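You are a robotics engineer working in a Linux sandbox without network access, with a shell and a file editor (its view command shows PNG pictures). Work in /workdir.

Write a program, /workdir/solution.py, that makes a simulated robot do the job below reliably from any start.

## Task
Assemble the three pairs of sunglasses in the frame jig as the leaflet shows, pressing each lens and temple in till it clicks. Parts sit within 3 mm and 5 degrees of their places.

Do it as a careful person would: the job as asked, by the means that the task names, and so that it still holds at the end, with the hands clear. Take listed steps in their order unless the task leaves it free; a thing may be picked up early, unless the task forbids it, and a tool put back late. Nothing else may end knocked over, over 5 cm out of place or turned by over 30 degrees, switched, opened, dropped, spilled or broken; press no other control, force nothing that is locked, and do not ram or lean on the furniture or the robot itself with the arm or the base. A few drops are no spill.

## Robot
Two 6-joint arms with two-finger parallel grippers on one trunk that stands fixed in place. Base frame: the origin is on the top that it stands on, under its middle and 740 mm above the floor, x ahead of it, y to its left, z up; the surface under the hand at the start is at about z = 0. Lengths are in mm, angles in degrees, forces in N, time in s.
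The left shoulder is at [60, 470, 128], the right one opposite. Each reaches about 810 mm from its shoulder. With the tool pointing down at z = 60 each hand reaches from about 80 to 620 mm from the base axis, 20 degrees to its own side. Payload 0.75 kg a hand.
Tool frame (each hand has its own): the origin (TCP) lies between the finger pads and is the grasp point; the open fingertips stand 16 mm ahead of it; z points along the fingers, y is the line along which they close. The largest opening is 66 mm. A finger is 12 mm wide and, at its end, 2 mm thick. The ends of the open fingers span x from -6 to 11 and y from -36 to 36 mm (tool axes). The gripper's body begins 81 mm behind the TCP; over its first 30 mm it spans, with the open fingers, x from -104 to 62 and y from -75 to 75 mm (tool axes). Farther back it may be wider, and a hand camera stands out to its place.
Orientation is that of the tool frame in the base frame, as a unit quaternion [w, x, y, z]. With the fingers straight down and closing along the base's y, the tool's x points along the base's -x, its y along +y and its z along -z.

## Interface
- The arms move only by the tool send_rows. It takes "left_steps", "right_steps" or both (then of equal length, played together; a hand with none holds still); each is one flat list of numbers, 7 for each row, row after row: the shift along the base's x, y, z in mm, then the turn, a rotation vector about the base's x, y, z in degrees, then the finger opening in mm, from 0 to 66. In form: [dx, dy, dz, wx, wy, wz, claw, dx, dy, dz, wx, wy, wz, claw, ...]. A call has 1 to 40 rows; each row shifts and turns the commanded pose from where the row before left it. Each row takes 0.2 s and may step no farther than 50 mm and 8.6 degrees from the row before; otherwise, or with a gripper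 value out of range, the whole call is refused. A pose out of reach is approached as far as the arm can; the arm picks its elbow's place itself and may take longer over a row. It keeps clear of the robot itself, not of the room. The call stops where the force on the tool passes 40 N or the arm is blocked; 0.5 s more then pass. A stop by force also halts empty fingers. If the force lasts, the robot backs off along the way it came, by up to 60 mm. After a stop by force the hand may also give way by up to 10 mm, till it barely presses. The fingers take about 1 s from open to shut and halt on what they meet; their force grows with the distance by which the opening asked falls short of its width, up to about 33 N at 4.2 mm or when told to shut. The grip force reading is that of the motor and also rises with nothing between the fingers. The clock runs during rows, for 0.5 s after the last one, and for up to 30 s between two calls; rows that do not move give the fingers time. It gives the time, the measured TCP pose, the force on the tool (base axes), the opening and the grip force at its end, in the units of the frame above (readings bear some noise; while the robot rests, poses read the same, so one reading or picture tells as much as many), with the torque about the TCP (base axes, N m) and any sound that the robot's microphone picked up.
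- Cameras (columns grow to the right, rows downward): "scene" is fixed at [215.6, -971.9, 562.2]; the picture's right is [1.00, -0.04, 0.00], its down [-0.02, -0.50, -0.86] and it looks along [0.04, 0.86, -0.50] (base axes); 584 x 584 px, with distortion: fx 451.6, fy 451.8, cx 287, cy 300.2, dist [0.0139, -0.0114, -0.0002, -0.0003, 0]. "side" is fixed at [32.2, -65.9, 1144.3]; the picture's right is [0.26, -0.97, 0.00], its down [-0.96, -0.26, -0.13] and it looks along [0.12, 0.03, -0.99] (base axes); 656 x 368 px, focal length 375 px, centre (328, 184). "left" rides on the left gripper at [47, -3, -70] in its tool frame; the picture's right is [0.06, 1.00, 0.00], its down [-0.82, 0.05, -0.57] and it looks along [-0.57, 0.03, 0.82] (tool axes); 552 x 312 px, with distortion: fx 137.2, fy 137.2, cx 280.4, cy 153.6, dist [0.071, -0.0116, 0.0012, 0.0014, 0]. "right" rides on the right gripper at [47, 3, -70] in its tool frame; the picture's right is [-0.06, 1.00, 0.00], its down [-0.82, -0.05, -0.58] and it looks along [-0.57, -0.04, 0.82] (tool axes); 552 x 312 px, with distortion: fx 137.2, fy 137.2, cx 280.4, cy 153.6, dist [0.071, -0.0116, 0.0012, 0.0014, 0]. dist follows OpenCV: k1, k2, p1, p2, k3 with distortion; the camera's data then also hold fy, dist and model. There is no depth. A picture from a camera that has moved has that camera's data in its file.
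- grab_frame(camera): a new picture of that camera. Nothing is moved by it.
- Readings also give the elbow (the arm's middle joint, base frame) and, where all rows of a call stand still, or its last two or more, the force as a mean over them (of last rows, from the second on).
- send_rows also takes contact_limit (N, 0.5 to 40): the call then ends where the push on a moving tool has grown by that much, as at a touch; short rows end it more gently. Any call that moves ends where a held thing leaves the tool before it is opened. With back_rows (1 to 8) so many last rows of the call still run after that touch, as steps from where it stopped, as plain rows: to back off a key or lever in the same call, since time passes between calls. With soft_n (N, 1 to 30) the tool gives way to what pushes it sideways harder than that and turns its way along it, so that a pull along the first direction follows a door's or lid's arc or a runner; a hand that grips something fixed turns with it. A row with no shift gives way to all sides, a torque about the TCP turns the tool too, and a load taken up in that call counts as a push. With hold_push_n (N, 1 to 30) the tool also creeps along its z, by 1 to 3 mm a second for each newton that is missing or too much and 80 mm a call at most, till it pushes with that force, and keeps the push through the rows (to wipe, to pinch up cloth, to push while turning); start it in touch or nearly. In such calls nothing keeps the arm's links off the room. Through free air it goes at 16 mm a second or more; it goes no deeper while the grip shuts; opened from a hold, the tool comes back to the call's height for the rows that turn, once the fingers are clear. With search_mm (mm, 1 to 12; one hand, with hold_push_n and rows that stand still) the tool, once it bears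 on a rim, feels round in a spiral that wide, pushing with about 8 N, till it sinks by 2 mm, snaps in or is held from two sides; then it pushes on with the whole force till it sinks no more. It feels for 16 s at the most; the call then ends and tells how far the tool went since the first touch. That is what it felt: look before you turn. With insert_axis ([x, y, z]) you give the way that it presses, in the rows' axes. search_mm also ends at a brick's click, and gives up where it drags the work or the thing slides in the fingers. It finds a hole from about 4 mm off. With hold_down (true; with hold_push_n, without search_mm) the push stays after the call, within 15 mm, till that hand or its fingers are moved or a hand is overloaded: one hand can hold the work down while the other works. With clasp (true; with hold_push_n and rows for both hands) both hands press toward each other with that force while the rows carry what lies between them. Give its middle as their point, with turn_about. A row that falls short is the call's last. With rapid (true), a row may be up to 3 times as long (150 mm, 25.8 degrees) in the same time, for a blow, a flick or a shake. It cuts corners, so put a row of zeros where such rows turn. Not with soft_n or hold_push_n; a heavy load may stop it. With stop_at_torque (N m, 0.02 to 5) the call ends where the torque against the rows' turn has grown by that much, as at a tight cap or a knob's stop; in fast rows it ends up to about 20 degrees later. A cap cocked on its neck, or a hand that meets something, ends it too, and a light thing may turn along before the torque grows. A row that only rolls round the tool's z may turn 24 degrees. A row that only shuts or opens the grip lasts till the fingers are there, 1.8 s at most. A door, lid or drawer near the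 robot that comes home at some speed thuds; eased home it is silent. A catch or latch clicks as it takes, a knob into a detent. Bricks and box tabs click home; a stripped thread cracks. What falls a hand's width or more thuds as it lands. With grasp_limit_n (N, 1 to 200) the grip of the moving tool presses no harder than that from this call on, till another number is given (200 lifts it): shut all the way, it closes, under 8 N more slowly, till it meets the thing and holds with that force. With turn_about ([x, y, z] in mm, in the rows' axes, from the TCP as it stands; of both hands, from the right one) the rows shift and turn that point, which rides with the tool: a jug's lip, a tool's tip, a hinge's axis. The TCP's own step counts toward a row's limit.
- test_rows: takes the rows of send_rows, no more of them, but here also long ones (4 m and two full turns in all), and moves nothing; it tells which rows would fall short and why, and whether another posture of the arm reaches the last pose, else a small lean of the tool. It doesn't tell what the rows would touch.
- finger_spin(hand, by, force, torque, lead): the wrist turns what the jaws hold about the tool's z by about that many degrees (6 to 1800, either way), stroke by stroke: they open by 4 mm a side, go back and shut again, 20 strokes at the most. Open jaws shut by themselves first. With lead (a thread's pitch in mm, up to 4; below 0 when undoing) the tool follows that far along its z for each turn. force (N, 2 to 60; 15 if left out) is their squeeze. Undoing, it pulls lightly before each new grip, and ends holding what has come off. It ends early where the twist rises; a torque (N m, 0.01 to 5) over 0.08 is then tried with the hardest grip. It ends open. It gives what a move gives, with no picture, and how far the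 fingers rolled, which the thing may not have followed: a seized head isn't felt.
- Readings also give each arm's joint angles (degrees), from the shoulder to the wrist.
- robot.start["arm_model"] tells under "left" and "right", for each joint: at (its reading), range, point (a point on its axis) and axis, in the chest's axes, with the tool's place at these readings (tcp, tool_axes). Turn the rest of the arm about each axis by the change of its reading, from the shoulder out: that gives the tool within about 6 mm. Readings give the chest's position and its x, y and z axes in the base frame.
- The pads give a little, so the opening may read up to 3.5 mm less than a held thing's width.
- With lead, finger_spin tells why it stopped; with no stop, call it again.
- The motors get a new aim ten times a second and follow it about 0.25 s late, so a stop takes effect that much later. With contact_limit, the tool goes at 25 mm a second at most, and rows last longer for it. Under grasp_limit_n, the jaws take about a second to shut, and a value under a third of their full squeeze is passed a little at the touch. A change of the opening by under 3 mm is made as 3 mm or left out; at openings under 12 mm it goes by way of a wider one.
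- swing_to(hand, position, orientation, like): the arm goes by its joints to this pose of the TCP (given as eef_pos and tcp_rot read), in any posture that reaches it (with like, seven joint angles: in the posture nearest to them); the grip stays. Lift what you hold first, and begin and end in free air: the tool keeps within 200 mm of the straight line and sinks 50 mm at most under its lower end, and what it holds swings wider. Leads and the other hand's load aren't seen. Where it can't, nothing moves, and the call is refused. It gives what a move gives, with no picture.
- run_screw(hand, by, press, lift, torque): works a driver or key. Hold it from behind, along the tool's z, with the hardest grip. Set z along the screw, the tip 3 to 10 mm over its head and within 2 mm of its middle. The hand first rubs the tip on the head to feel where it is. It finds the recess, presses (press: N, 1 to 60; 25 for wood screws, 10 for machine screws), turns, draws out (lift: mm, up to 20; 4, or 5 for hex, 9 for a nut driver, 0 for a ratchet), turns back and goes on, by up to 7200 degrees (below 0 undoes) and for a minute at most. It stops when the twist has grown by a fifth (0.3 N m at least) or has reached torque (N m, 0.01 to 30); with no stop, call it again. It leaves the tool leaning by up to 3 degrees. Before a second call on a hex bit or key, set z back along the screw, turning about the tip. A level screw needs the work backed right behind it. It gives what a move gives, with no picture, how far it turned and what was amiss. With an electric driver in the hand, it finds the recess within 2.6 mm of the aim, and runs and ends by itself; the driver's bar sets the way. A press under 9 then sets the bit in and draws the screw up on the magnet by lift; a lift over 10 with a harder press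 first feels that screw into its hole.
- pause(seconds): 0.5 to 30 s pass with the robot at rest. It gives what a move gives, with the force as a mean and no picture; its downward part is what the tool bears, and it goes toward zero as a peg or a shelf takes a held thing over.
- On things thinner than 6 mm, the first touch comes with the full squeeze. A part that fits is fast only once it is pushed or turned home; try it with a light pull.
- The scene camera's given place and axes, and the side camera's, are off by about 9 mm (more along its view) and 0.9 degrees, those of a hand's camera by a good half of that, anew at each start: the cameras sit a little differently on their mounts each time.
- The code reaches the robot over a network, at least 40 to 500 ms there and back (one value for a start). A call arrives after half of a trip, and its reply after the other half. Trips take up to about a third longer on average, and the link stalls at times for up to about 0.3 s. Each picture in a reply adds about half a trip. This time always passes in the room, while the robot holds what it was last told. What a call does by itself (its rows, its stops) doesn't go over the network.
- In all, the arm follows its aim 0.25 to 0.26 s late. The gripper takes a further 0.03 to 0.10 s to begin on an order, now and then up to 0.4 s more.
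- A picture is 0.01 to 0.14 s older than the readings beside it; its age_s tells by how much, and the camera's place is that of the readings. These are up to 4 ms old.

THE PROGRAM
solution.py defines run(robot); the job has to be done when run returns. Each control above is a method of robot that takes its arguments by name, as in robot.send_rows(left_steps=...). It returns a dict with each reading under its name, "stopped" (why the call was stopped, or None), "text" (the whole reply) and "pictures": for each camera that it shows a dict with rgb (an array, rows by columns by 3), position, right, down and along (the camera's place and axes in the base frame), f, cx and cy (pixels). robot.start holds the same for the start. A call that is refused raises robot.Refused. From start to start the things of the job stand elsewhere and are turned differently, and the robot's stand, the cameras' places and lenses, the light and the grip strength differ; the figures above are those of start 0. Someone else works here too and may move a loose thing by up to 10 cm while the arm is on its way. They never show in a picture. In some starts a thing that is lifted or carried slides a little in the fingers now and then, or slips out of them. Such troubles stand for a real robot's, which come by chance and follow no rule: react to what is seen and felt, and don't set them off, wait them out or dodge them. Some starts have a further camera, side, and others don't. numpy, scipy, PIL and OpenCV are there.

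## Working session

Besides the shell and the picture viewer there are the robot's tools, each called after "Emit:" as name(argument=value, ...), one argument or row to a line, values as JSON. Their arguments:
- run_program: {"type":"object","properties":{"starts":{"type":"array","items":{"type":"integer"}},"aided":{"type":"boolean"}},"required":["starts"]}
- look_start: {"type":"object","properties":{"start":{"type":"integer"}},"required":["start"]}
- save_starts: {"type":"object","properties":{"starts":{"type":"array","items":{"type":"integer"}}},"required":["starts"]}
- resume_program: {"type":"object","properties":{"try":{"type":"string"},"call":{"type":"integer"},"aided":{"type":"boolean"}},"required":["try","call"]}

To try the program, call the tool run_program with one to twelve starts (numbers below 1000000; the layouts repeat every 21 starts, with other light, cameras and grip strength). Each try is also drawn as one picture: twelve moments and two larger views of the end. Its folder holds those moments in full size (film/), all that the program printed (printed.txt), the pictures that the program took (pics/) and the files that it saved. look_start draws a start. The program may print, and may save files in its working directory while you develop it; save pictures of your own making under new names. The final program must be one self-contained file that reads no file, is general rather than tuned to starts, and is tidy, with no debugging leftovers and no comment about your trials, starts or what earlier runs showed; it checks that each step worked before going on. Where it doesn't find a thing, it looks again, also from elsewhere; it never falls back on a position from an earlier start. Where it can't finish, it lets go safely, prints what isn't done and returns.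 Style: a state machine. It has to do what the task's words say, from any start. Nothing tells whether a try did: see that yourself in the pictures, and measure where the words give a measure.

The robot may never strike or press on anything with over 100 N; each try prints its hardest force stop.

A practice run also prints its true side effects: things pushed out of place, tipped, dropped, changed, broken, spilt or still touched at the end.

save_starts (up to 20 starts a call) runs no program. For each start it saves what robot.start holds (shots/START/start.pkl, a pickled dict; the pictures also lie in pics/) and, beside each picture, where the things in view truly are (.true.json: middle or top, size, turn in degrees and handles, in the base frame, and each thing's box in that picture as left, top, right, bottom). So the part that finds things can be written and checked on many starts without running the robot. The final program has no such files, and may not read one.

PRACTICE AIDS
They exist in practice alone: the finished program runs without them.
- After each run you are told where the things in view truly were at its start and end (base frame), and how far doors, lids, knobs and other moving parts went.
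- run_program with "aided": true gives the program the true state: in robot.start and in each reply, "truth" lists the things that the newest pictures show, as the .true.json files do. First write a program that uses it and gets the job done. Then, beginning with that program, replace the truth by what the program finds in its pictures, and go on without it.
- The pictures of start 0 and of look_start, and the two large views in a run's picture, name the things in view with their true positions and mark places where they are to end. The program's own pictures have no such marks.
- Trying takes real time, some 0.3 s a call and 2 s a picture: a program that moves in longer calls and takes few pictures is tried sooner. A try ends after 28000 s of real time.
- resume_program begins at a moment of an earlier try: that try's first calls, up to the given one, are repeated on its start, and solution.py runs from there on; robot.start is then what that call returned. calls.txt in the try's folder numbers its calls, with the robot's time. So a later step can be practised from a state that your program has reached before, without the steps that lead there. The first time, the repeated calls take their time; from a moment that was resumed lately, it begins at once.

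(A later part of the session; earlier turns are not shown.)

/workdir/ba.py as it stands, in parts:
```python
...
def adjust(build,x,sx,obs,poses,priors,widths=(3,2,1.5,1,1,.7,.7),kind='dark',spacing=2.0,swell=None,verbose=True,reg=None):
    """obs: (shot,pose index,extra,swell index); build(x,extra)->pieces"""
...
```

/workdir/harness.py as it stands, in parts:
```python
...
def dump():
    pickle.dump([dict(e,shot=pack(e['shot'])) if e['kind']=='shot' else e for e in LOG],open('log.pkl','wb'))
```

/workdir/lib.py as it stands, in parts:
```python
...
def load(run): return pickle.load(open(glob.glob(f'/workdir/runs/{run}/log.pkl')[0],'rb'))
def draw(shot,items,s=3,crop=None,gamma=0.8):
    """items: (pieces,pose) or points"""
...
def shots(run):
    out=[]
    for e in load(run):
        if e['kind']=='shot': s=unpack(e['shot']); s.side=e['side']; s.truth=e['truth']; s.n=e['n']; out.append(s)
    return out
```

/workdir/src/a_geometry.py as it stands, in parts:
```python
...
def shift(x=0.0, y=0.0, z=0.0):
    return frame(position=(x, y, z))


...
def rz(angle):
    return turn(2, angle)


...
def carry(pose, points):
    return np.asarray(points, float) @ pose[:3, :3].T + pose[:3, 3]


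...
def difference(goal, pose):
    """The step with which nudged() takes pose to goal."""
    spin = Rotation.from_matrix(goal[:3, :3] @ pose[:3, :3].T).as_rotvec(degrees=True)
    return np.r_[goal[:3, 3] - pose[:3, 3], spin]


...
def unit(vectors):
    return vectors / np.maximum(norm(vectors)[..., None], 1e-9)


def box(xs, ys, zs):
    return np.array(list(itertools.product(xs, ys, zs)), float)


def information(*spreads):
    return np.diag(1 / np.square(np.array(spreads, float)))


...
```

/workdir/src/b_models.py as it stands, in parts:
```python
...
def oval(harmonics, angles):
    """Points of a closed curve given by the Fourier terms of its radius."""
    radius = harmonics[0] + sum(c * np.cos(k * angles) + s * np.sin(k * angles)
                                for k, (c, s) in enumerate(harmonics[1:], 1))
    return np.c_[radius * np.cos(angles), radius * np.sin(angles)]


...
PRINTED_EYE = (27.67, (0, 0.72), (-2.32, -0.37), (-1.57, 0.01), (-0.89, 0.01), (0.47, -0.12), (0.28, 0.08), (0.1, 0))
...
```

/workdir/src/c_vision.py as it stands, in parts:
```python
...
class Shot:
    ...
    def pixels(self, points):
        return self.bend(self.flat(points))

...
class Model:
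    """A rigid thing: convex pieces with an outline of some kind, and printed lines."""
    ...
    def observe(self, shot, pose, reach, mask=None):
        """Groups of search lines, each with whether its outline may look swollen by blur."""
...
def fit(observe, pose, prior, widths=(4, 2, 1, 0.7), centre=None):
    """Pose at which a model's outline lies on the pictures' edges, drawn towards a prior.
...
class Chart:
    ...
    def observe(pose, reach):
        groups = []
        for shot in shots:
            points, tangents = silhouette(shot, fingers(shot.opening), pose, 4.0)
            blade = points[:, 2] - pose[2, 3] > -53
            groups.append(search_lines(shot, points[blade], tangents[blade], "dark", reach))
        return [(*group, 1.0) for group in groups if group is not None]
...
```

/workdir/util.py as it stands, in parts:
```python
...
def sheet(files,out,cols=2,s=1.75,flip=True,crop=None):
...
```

```bash
cd /workdir
cat > t9.py <<'E'
from lib import *
S=shots('010_start6')
print([(i,s.n,s.side[0]) for i,s in enumerate(S)])
import sys
sel=[S[int(i)] for i in sys.argv[1:]]
sheet([cv2.putText(draw(s,[],s=2,crop=None)[0:624,150:950].copy(),str(i),(5,25),0,1,(0,255,255),2) for i,s in zip(sys.argv[1:],sel)],'v/a.png',cols=2,s=1,flip=False)
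E
python t9.py 9 10 11 12 13 16
```

```text
[(0, 2, 'l'), (1, 4, 'l'), (2, 6, 'l'), (3, 8, 'l'), (4, 10, 'l'), (5, 12, 'l'), (6, 14, 'l'), (7, 16, 'l'), (8, 18, 'l'), (9, 24, 'l'), (10, 27, 'l'), (11, 33, 'l'), (12, 36, 'l'), (13, 42, 'l'), (14, 45, 'l'), (15, 51, 'l'), (16, 54, 'l'), (17, 60, 'l'), (18, 62, 'r'), (19, 64, 'r'), (20, 66, 'r'), (21, 68, 'r'), (22, 70, 'r'), (23, 72, 'r'), (24, 74, 'r'), (25, 76, 'r'), (26, 78, 'r'), (27, 81, 'r'), (28, 87, 'r'), (29, 90, 'r'), (30, 96, 'r'), (31, 99, 'r'), (32, 105, 'r'), (33, 108, 'r'), (34, 111, 'r'), (35, 114, 'r'), (36, 117, 'r'), (37, 120, 'r'), (38, 122, 'r'), (39, 125, 'r'), (40, 128, 'r'), (41, 131, 'r'), (42, 134, 'r'), (43, 137, 'r'), (44, 140, 'r'), (45, 143, 'r'), (46, 146, 'r'), (47, 149, 'r'), (48, 152, 'r'), (49, 154, 'r'), (50, 157, 'r'), (51, 160, 'r'), (52, 163, 'r'), (53, 166, 'r'), (54, 169, 'r'), (55, 172, 'r'), (56, 175, 'r'), (57, 178, 'r'), (58, 181, 'r')]
```

View /workdir/v/a.png

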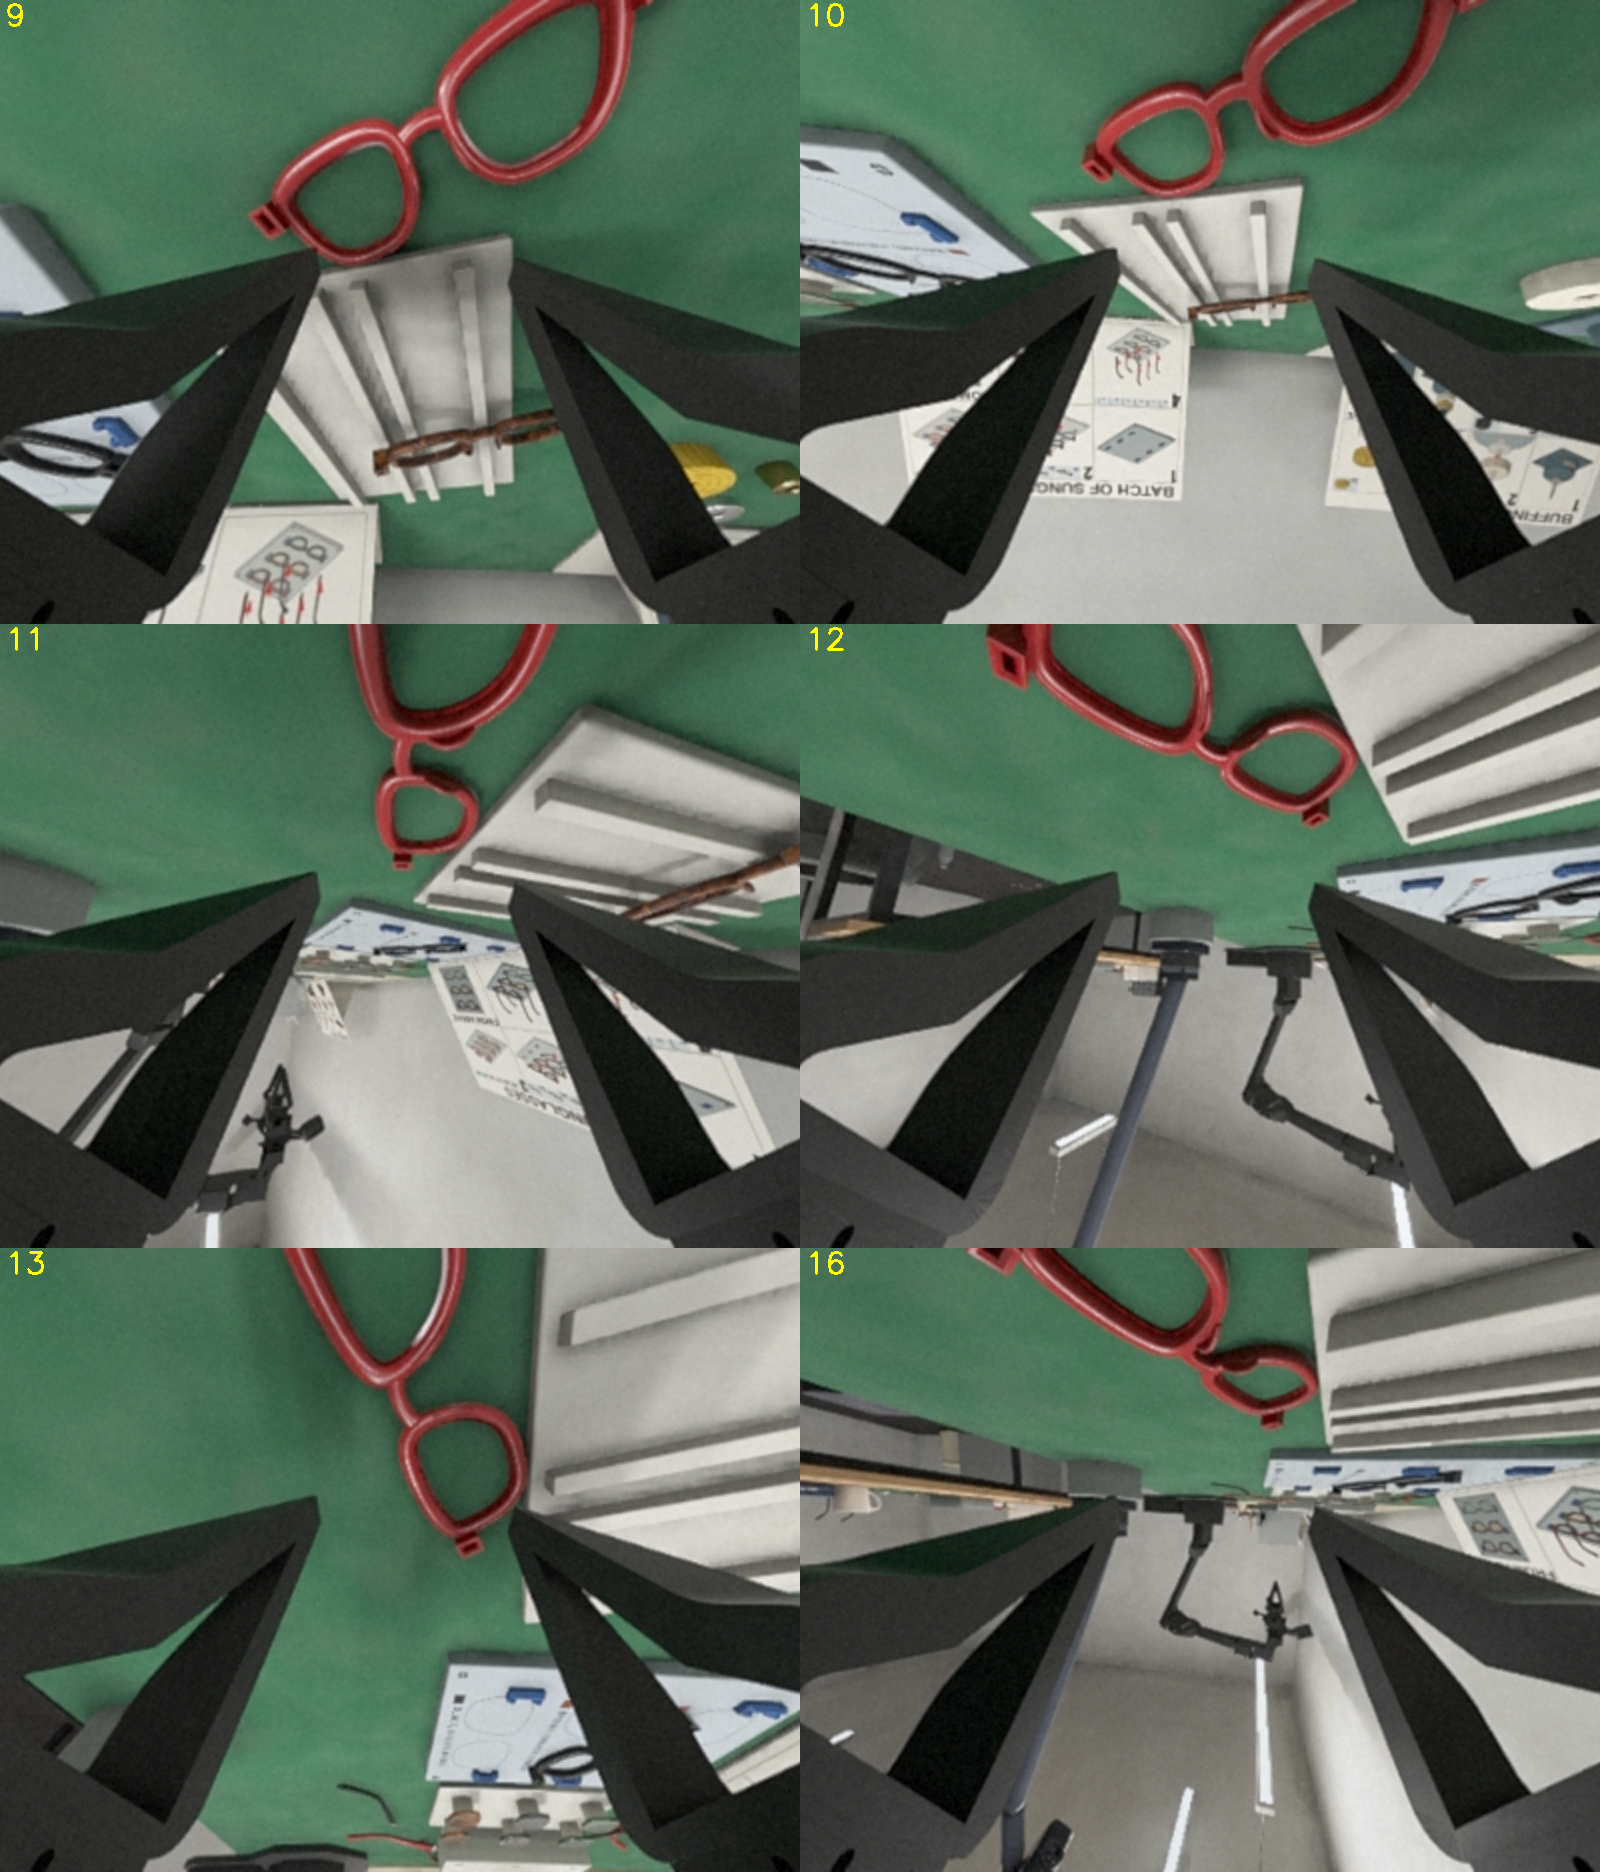

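```bash
cd /workdir; cat > t9.py <<'E'
from lib import *
import sys
S=shots(sys.argv[1]); x0,x1,y0,y1,sc,cols=map(int,sys.argv[2].split(','))
sheet([cv2.putText(draw(S[int(i)],[],s=sc,crop=None)[y0*sc:y1*sc,x0*sc:x1*sc].copy(),str(i),(5,25),0,1,(0,255,255),2) for i in sys.argv[3:]],'v/a.png',cols=cols,s=1,flip=False)
E
python t9.py 010_start6 190,370,0,140,3,3 27 28 29 30 31 32 33 34 36; cp v/a.png v/b.png; python t9.py 010_start6 150,410,0,150,2,3 39 40 41 42 43 44 45 46 47 50 51 54
```

```text
(no output)
```

View /workdir/v/b.png

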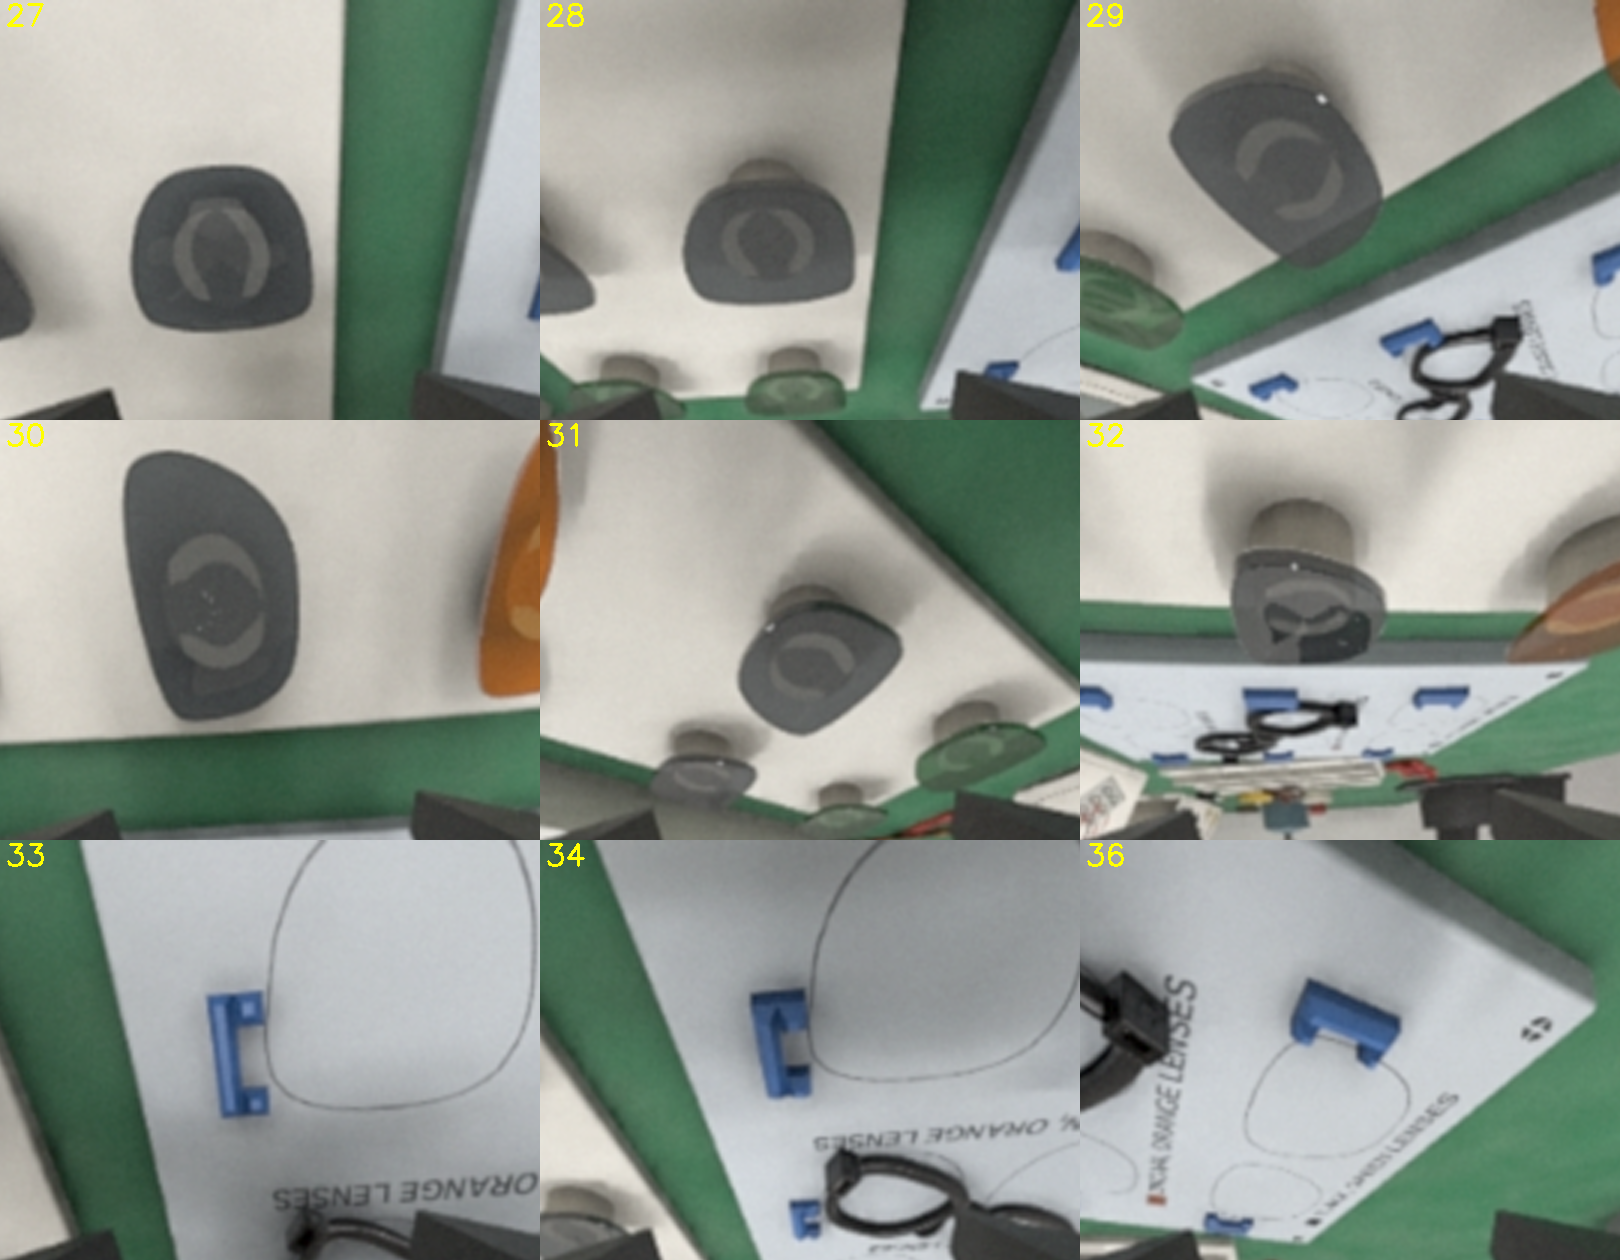

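View /workdir/v/a.png

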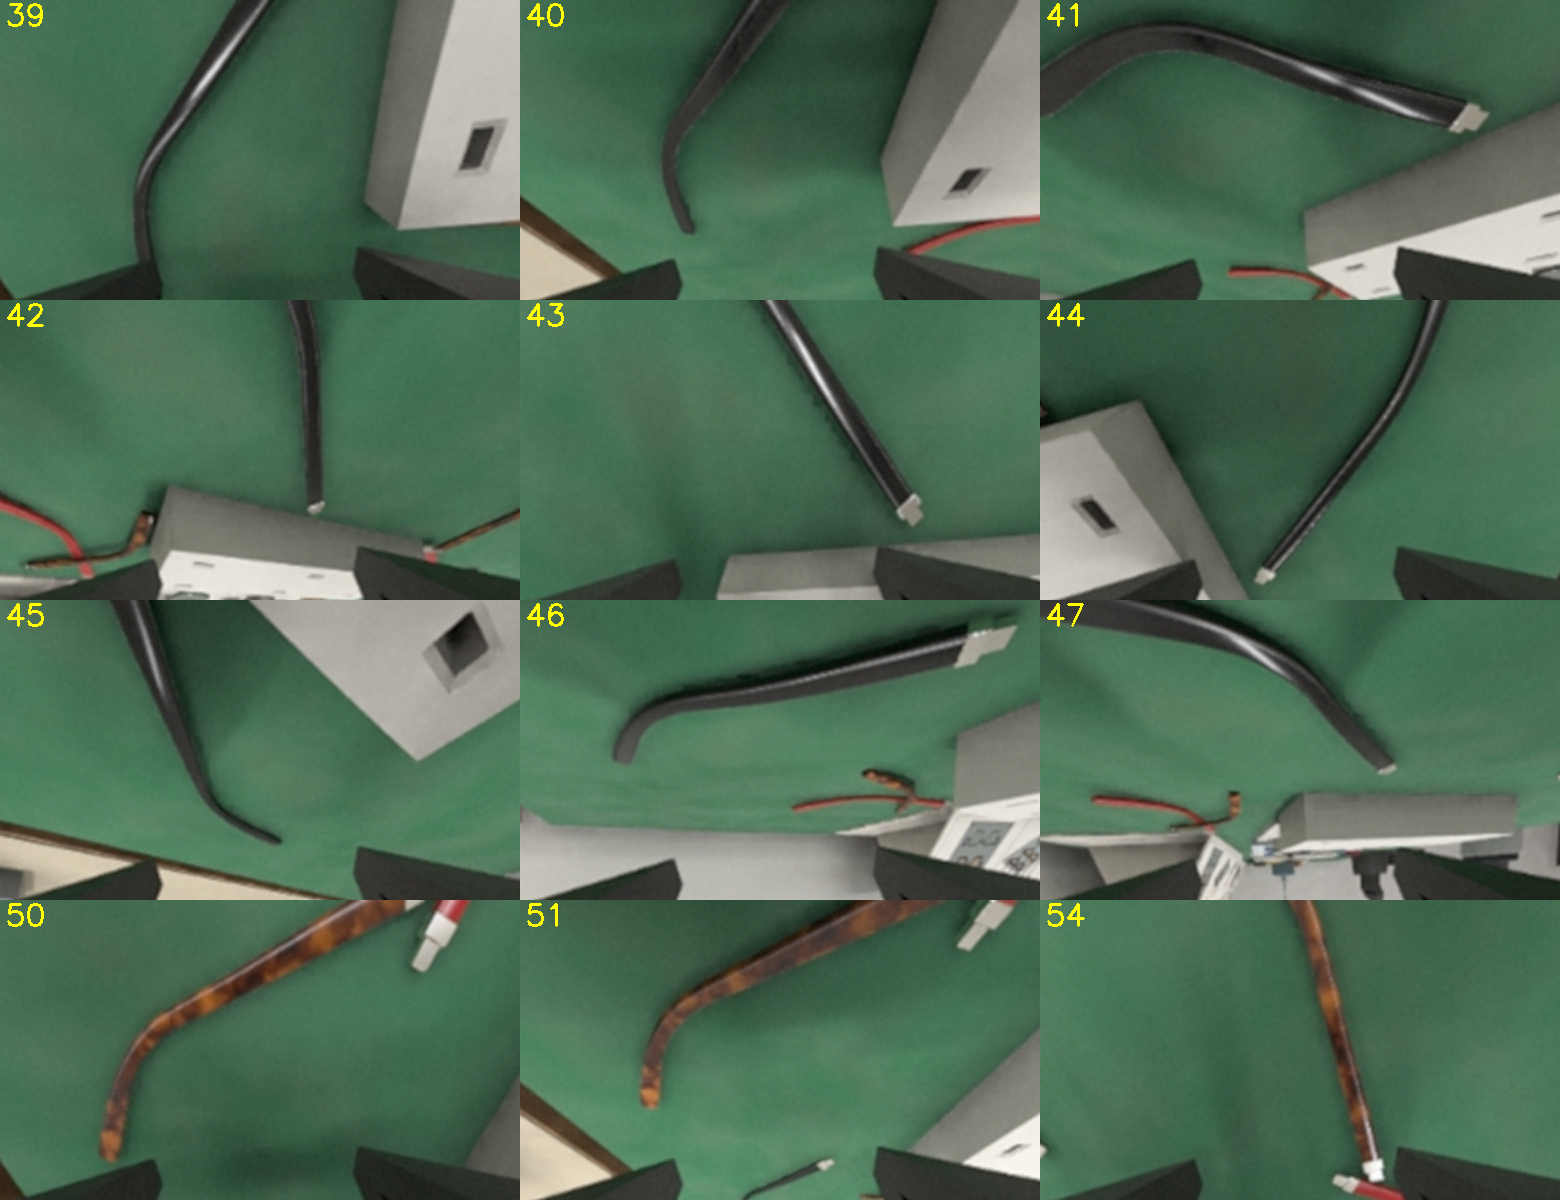

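```bash
cd /workdir; cat >> lib.py <<'E'
def ortho(shot,T,xs,ys,res=.15,gamma=.8,grid=10):
    """view of plane z=0 of frame T; x to the right, y up"""
    X,Y=np.meshgrid(np.arange(*xs,res),np.arange(ys[1],ys[0],-res)); P=carry(T,np.dstack([X,Y,0*X]))
    im=cv2.remap(shot.rgb,shot.pixels(P).astype(np.float32),None,cv2.INTER_CUBIC)
    im=np.ascontiguousarray((255*(np.clip(im[...,::-1],0,255)/255)**gamma).astype(np.uint8))
    if grid:
        for x in np.arange(np.ceil(xs[0]/grid)*grid,xs[1],grid):
            for y in np.arange(np.ceil(ys[0]/grid)*grid,ys[1],grid):
                cv2.circle(im,(int((x-xs[0])/res),int((ys[1]-y)/res)),3 if x==0 or y==0 else 1,(0,255,255),-1)
    return im
def mounts(run): e=load(run)[-1]; return dict(left=e['mounts'][0],right=e['mounts'][1]),e['T']
E
cat > t10.py <<'E'
from lib import *
S=shots('010_start6'); M,T=mounts('010_start6'); t=T['red sunglass front']
F=M['left']@shift(*t['centre'][:2],0)@rz(t['yaw'])
sheet([ortho(S[i],F@shift(0,0,5),(-80,80),(-35,35),.2) for i in (8,9,10,12,13,14,16,17)],'v/a.png',cols=2,s=1,flip=False)
E
python t10.py
```

```text
(no output)
```

View /workdir/v/a.png

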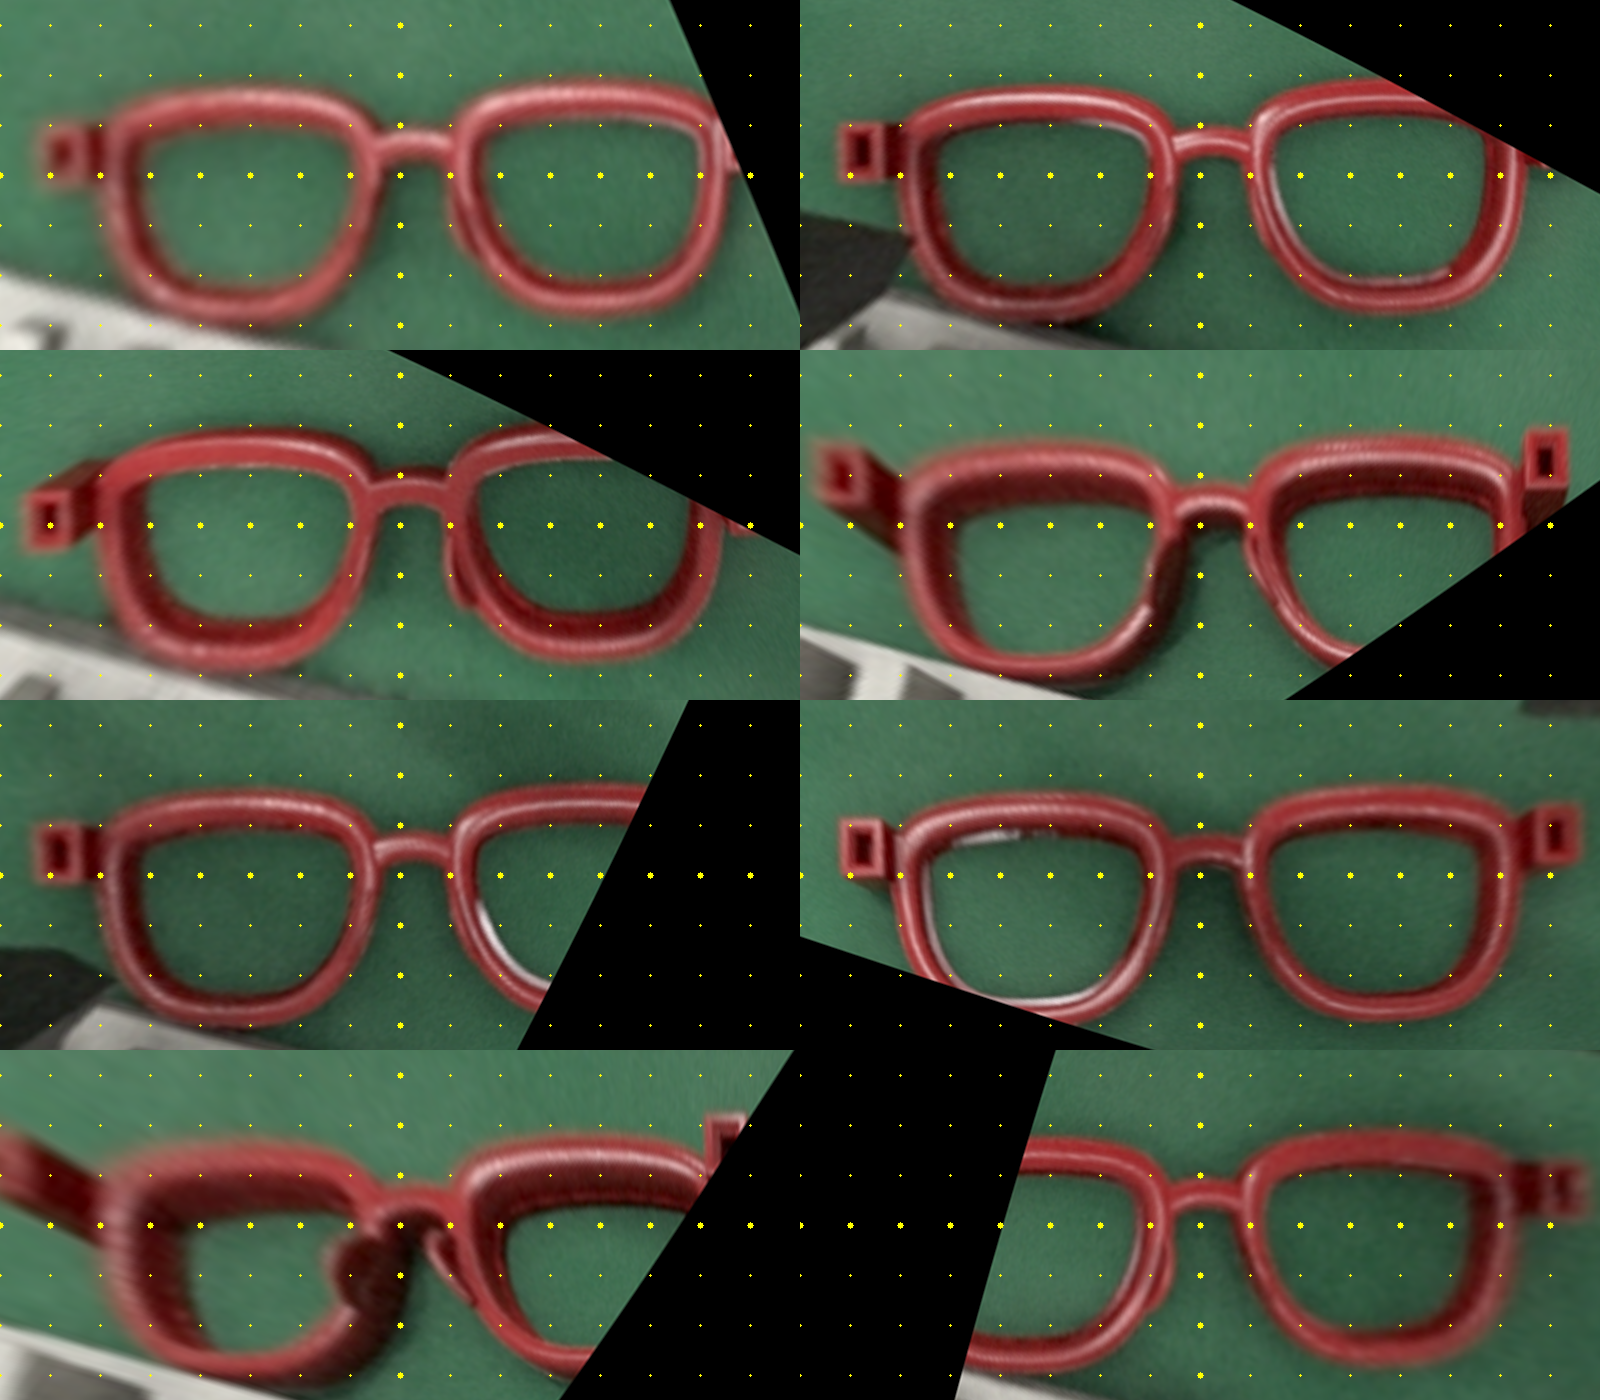

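```bash
cd /workdir; cat > m_front.py <<'E'
from ba import *
A=np.linspace(0,2*np.pi,29)
def build(x,extra=None):
    h=[x[0],*x[1:15].reshape(7,2)]; ring=oval(h,A)
    tang=unit(oval(h,A+.01)-oval(h,A-.01)); nrm=tang[:,::-1]*[1,-1]
    w=x[15]+x[16]*np.cos(A)+x[17]*np.cos(2*A)+x[18]*np.sin(A)+x[19]*np.cos(3*A)
    H,c1,c2,c3,c4,z0,z1,z2,z3=x[20:29]
    sec=[(0*w,z0),(0*w+c1,0),(w-c2,0),(w,z1),(w,z2),(w-c3,H),(0*w+c4,H),(0*w,z3)]
    loops=np.stack([np.c_[ring+nrm*u[:,None]+[0,34.5],np.full(len(A),z)] for u,z in sec],1)
    half=[np.r_[a,b] for a,b in zip(loops,loops[1:])]
    bx0,bx1,by0,by1,bz,lz=x[29:35]
    half+=[box((bx0,bx1),(by0,by1),(0,bz)),box((bx0,bx1),(60,by0),(0,lz))]
    gx,gd,gw,gz0,gz1=x[35:40]
    sect=lambda y:[(gx-gd*(y/8)**2+gw*np.cos(t),y,(gz0+gz1)/2+(gz1-gz0)/2*np.sin(t)) for t in np.radians(np.arange(0,360,45))]
    half+=[np.r_[sect(0),sect(4)],np.r_[sect(4),sect(9.5)]]
    half+=[np.r_[x[40:52].reshape(4,3),[(0,9.5,5),(-15,14,5)]]]
    return [p*[1,s,1] for s in (1,-1) for p in half]
x0=np.r_[PRINTED_EYE[0]-7.3,np.ravel(PRINTED_EYE[1:]), 5.3,.5,.3,0,0, 6,1,1,1.3,1.8,1,1.2,4.6,4, 5.5,16.5,62.5,70.5,12,6, 13,2,2.2,1,5.5, -4,9,9.5, -11,11,9.5, -2,7.5,7, -13,11,7]
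sx=np.r_[1,np.full(14,.5),np.full(5,.7),1,np.full(8,.7),np.full(6,1.5),np.full(5,1.5),np.full(12,1.5)]
if __name__=='__main__':
    obs=[];poses=[]
    for k,(run,name,ids) in enumerate((('010_start6','red sunglass front',range(8,18)),('010_start14','black sunglass front',range(8,16)))):
        S=shots(run); M,T=mounts(run); t=T[name]
        F=M['left']@shift(*t['centre'][:2],0)@rz(t['yaw']+90); sh=[S[i] for i in ids if i<len(S)]
        m=Model(build(x0)); 
        best=max((fit(lambda P,r:[g for s in sh for g in m.observe(s,P,r)],F@shift(dx,dy,0),information(6,6,1,.5,.5,3),(5,3,2,1)) for dx in (-6,0,6) for dy in (-6,0,6)),key=lambda f:f.score)
        print(best.score,difference(best.pose,F))
        for s in sh: obs.append((s,len(poses),None,k)); poses.append(best.pose)
    x,P,sd=adjust(build,x0,sx,obs,poses,[information(.7,.7,.7,.3,.3,.3)]*len(poses),widths=(2,1.5,1,1,.7,.7,.5,.5),swell=.3)
    print(x,'\n',sd); print(np.array([difference(a,b) for a,b in zip(P,poses)]))
    pickle.dump((x,P),open('front.pkl','wb'))
    c=np.concatenate(build(x)); print(c.min(0),c.max(0))
    sheet([draw(o[0],[(build(x),p)],s=4,crop=(200,130)) for o,p in list(zip(obs,P))[2:18:3]],'v/a.png',cols=2,s=1,flip=False)
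E
time python m_front.py
```

```text
0.8514895808369446 [ 3.44  4.44 -1.17  0.05 -0.07  1.07]
0.8161198647409275 [-0.08  1.42 -0.43 -0.15  0.15  0.61]
2 score 0.968 mad 0.369 swell [ 0.35 -0.41]
1.5 score 0.964 mad 0.306 swell [ 0.28 -0.34]
1 score 0.937 mad 0.263 swell [ 0.35 -0.18]
1 score 0.936 mad 0.258 swell [ 0.33 -0.19]
0.7 score 0.899 mad 0.235 swell [ 0.27 -0.2 ]
0.7 score 0.9 mad 0.224 swell [ 0.25 -0.21]
0.5 score 0.849 mad 0.192 swell [ 0.21 -0.22]
0.5 score 0.854 mad 0.181 swell [ 0.2  -0.22]
[20.02 -0.4   0.69 -2.71 -0.42 -1.29 -0.03 -0.77  0.12  0.52 -0.14  0.44  0.07  0.16  0.    6.55  0.98  0.28 -0.06 -0.18  5.72  0.93  1.09  0.85  1.8   0.71  3.54  4.87  2.53  5.82 16.35 62.4  70.15
 11.67  6.45 13.58  0.9   0.83  0.28  5.34 -4.94  8.93 10.64 -9.38 12.46  8.17 -0.29  6.89  7.4  -8.8   9.82  7.56] 
 [0.02 0.03 0.03 0.01 0.01 0.01 0.01 0.01 0.01 0.01 0.01 0.01 0.01 0.01 0.01 0.03 0.02 0.02 0.02 0.02 0.08 0.1  0.04 0.1  0.07 0.07 0.13 0.07 0.09 0.05 0.05 0.08 0.06 0.07 0.23 0.05 0.1  0.04 0.1
 0.09 0.22 0.14 0.15 0.7  0.57 0.48 0.2  0.09 0.23 0.34 0.18 0.28]
[[-0.42  0.52  0.41 -0.03 -0.    0.18]
 [-0.72 -0.06  0.84 -0.08  0.02  0.12]
 [-0.57 -0.52  0.65  0.24 -0.05  0.53]
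 [-0.43 -0.27  0.14 -0.05 -0.07  0.25]
 [-0.12 -0.1   0.21 -0.2   0.28  0.07]
 [ 0.04  0.66  1.12 -0.14  0.    0.2 ]
 [ 0.86 -0.18  0.65 -0.38  0.4   0.07]
 [-0.1  -0.3   0.29 -0.28  0.12  0.06]
 [-0.19 -0.56  0.16 -0.25  0.17  0.06]
 [ 0.17 -0.76  0.56 -0.12 -0.2   0.04]
 [ 0.57 -0.45 -0.24 -0.13 -0.03 -0.11]
 [ 0.4   0.38 -0.84  0.17 -0.35  0.05]
 [ 0.14  0.33 -0.33 -0.13  0.34  0.09]
 [-0.2  -1.44 -0.34  0.21 -0.27  0.06]
 [ 0.24 -0.94 -0.62 -0.33 -0.3   0.23]
 [-0.85 -1.17 -0.77 -0.12 -0.3   0.1 ]
 [-0.13  1.11 -0.32 -0.08 -0.12  0.13]
 [ 0.28  0.42  0.08  0.    0.24 -0.05]]
[-24.03 -70.15   0.  ] [23.6  70.15 11.67]
real	0m5.032s
user	0m4.100s
sys	0m0.198s
```

View /workdir/v/a.png

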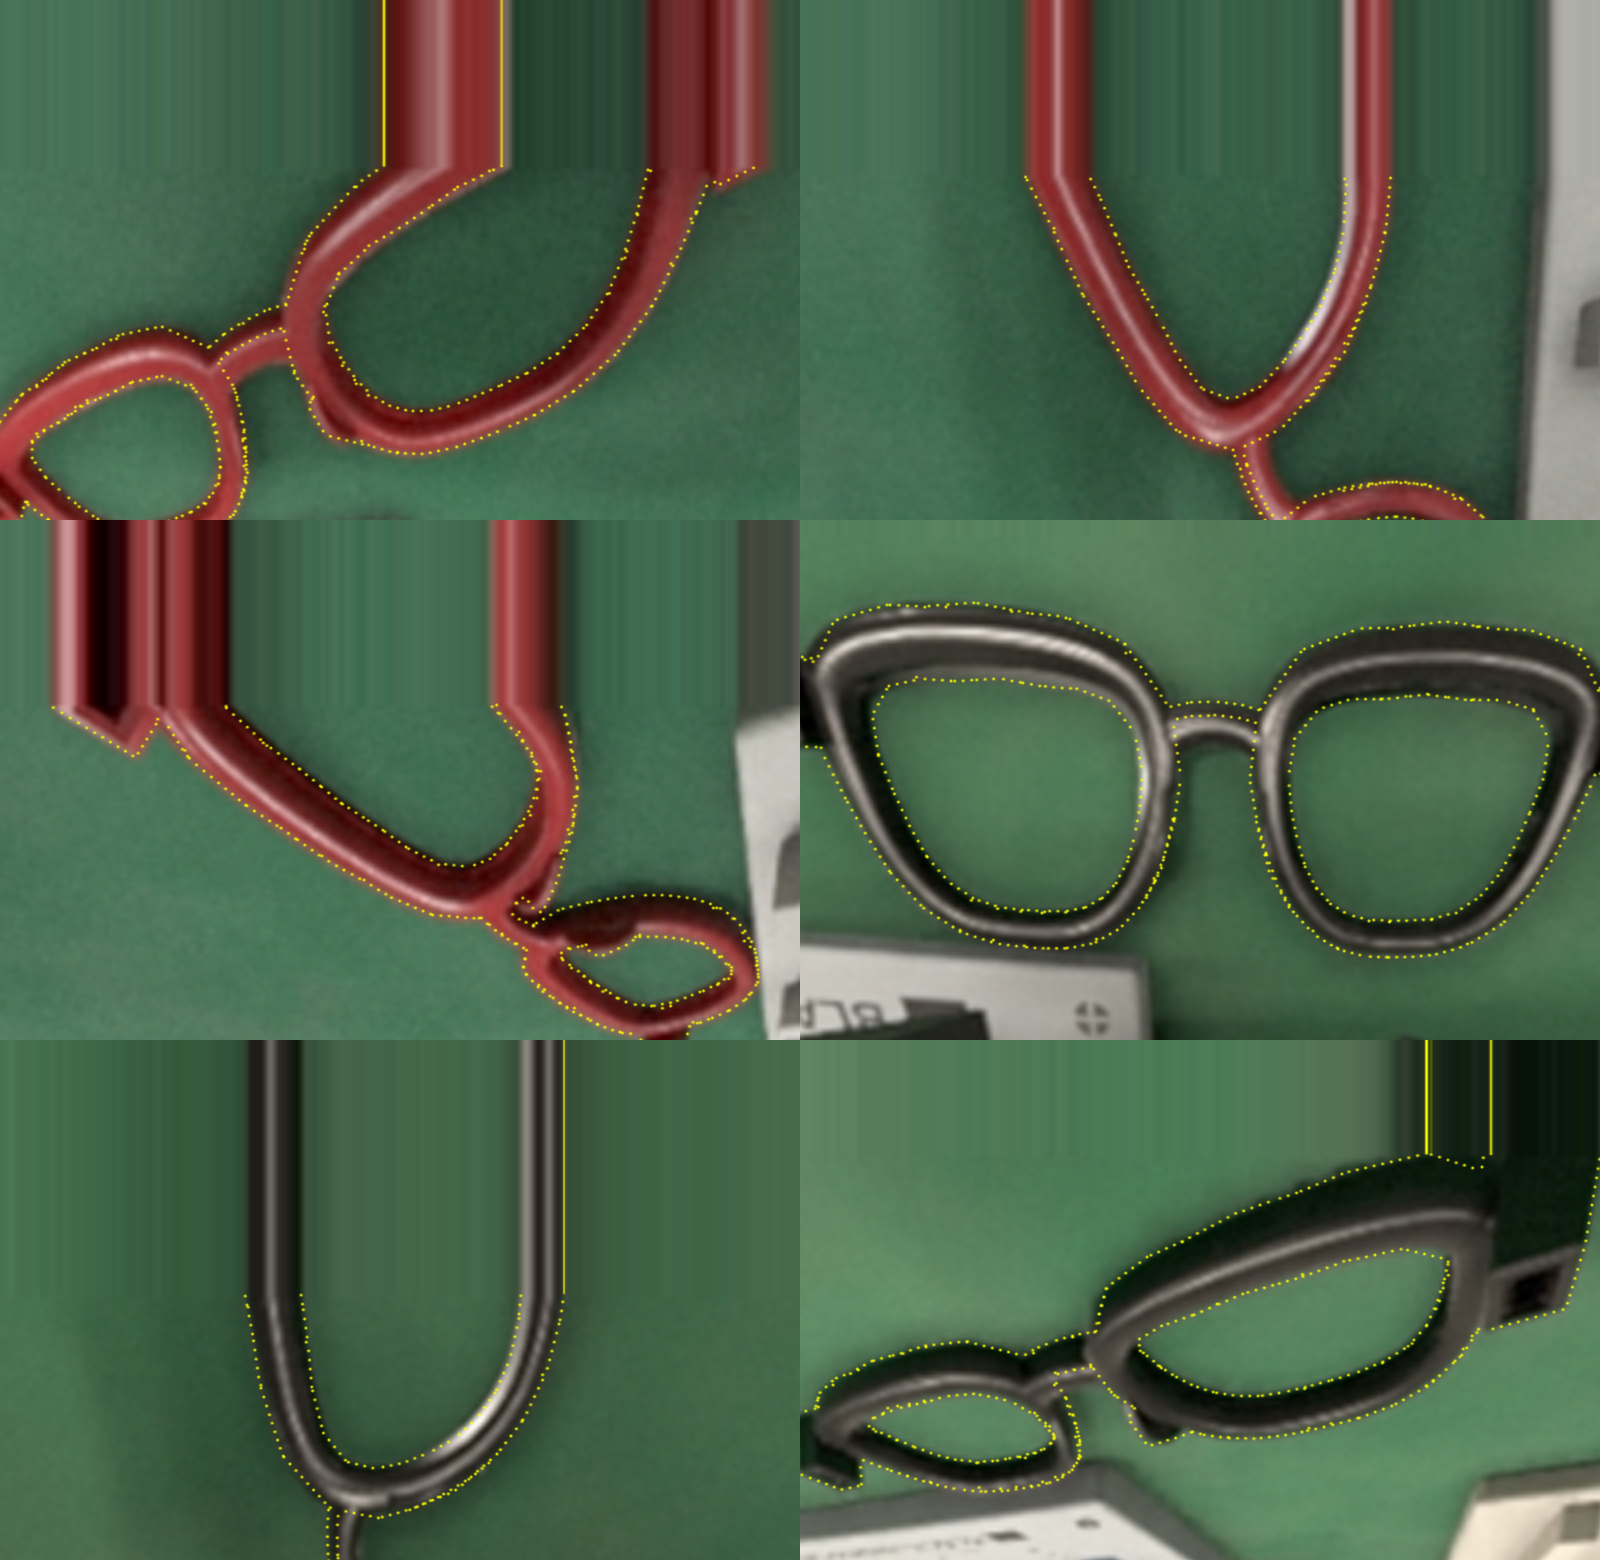

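```bash
cd /workdir; cat > t10.py <<'E'
from lib import *
S=shots('010_start6'); M,T=mounts('010_start6'); ims=[]
for name,ids in (('black right-hand plug-in temple',(38,39,41,43,44,48)),('brown left-hand plug-in temple',(49,50,53,54))):
    t=T[name]; F=M['right']@shift(*t['centre'][:2],0)@rz(t['yaw']-90)
    ims+=[ortho(S[i],F@shift(0,0,3),(-90,90),(-32,32),.225) for i in ids]
sheet(ims,'v/a.png',cols=2,s=1,flip=False)
E
python t10.py
```

```text
(no output)
```

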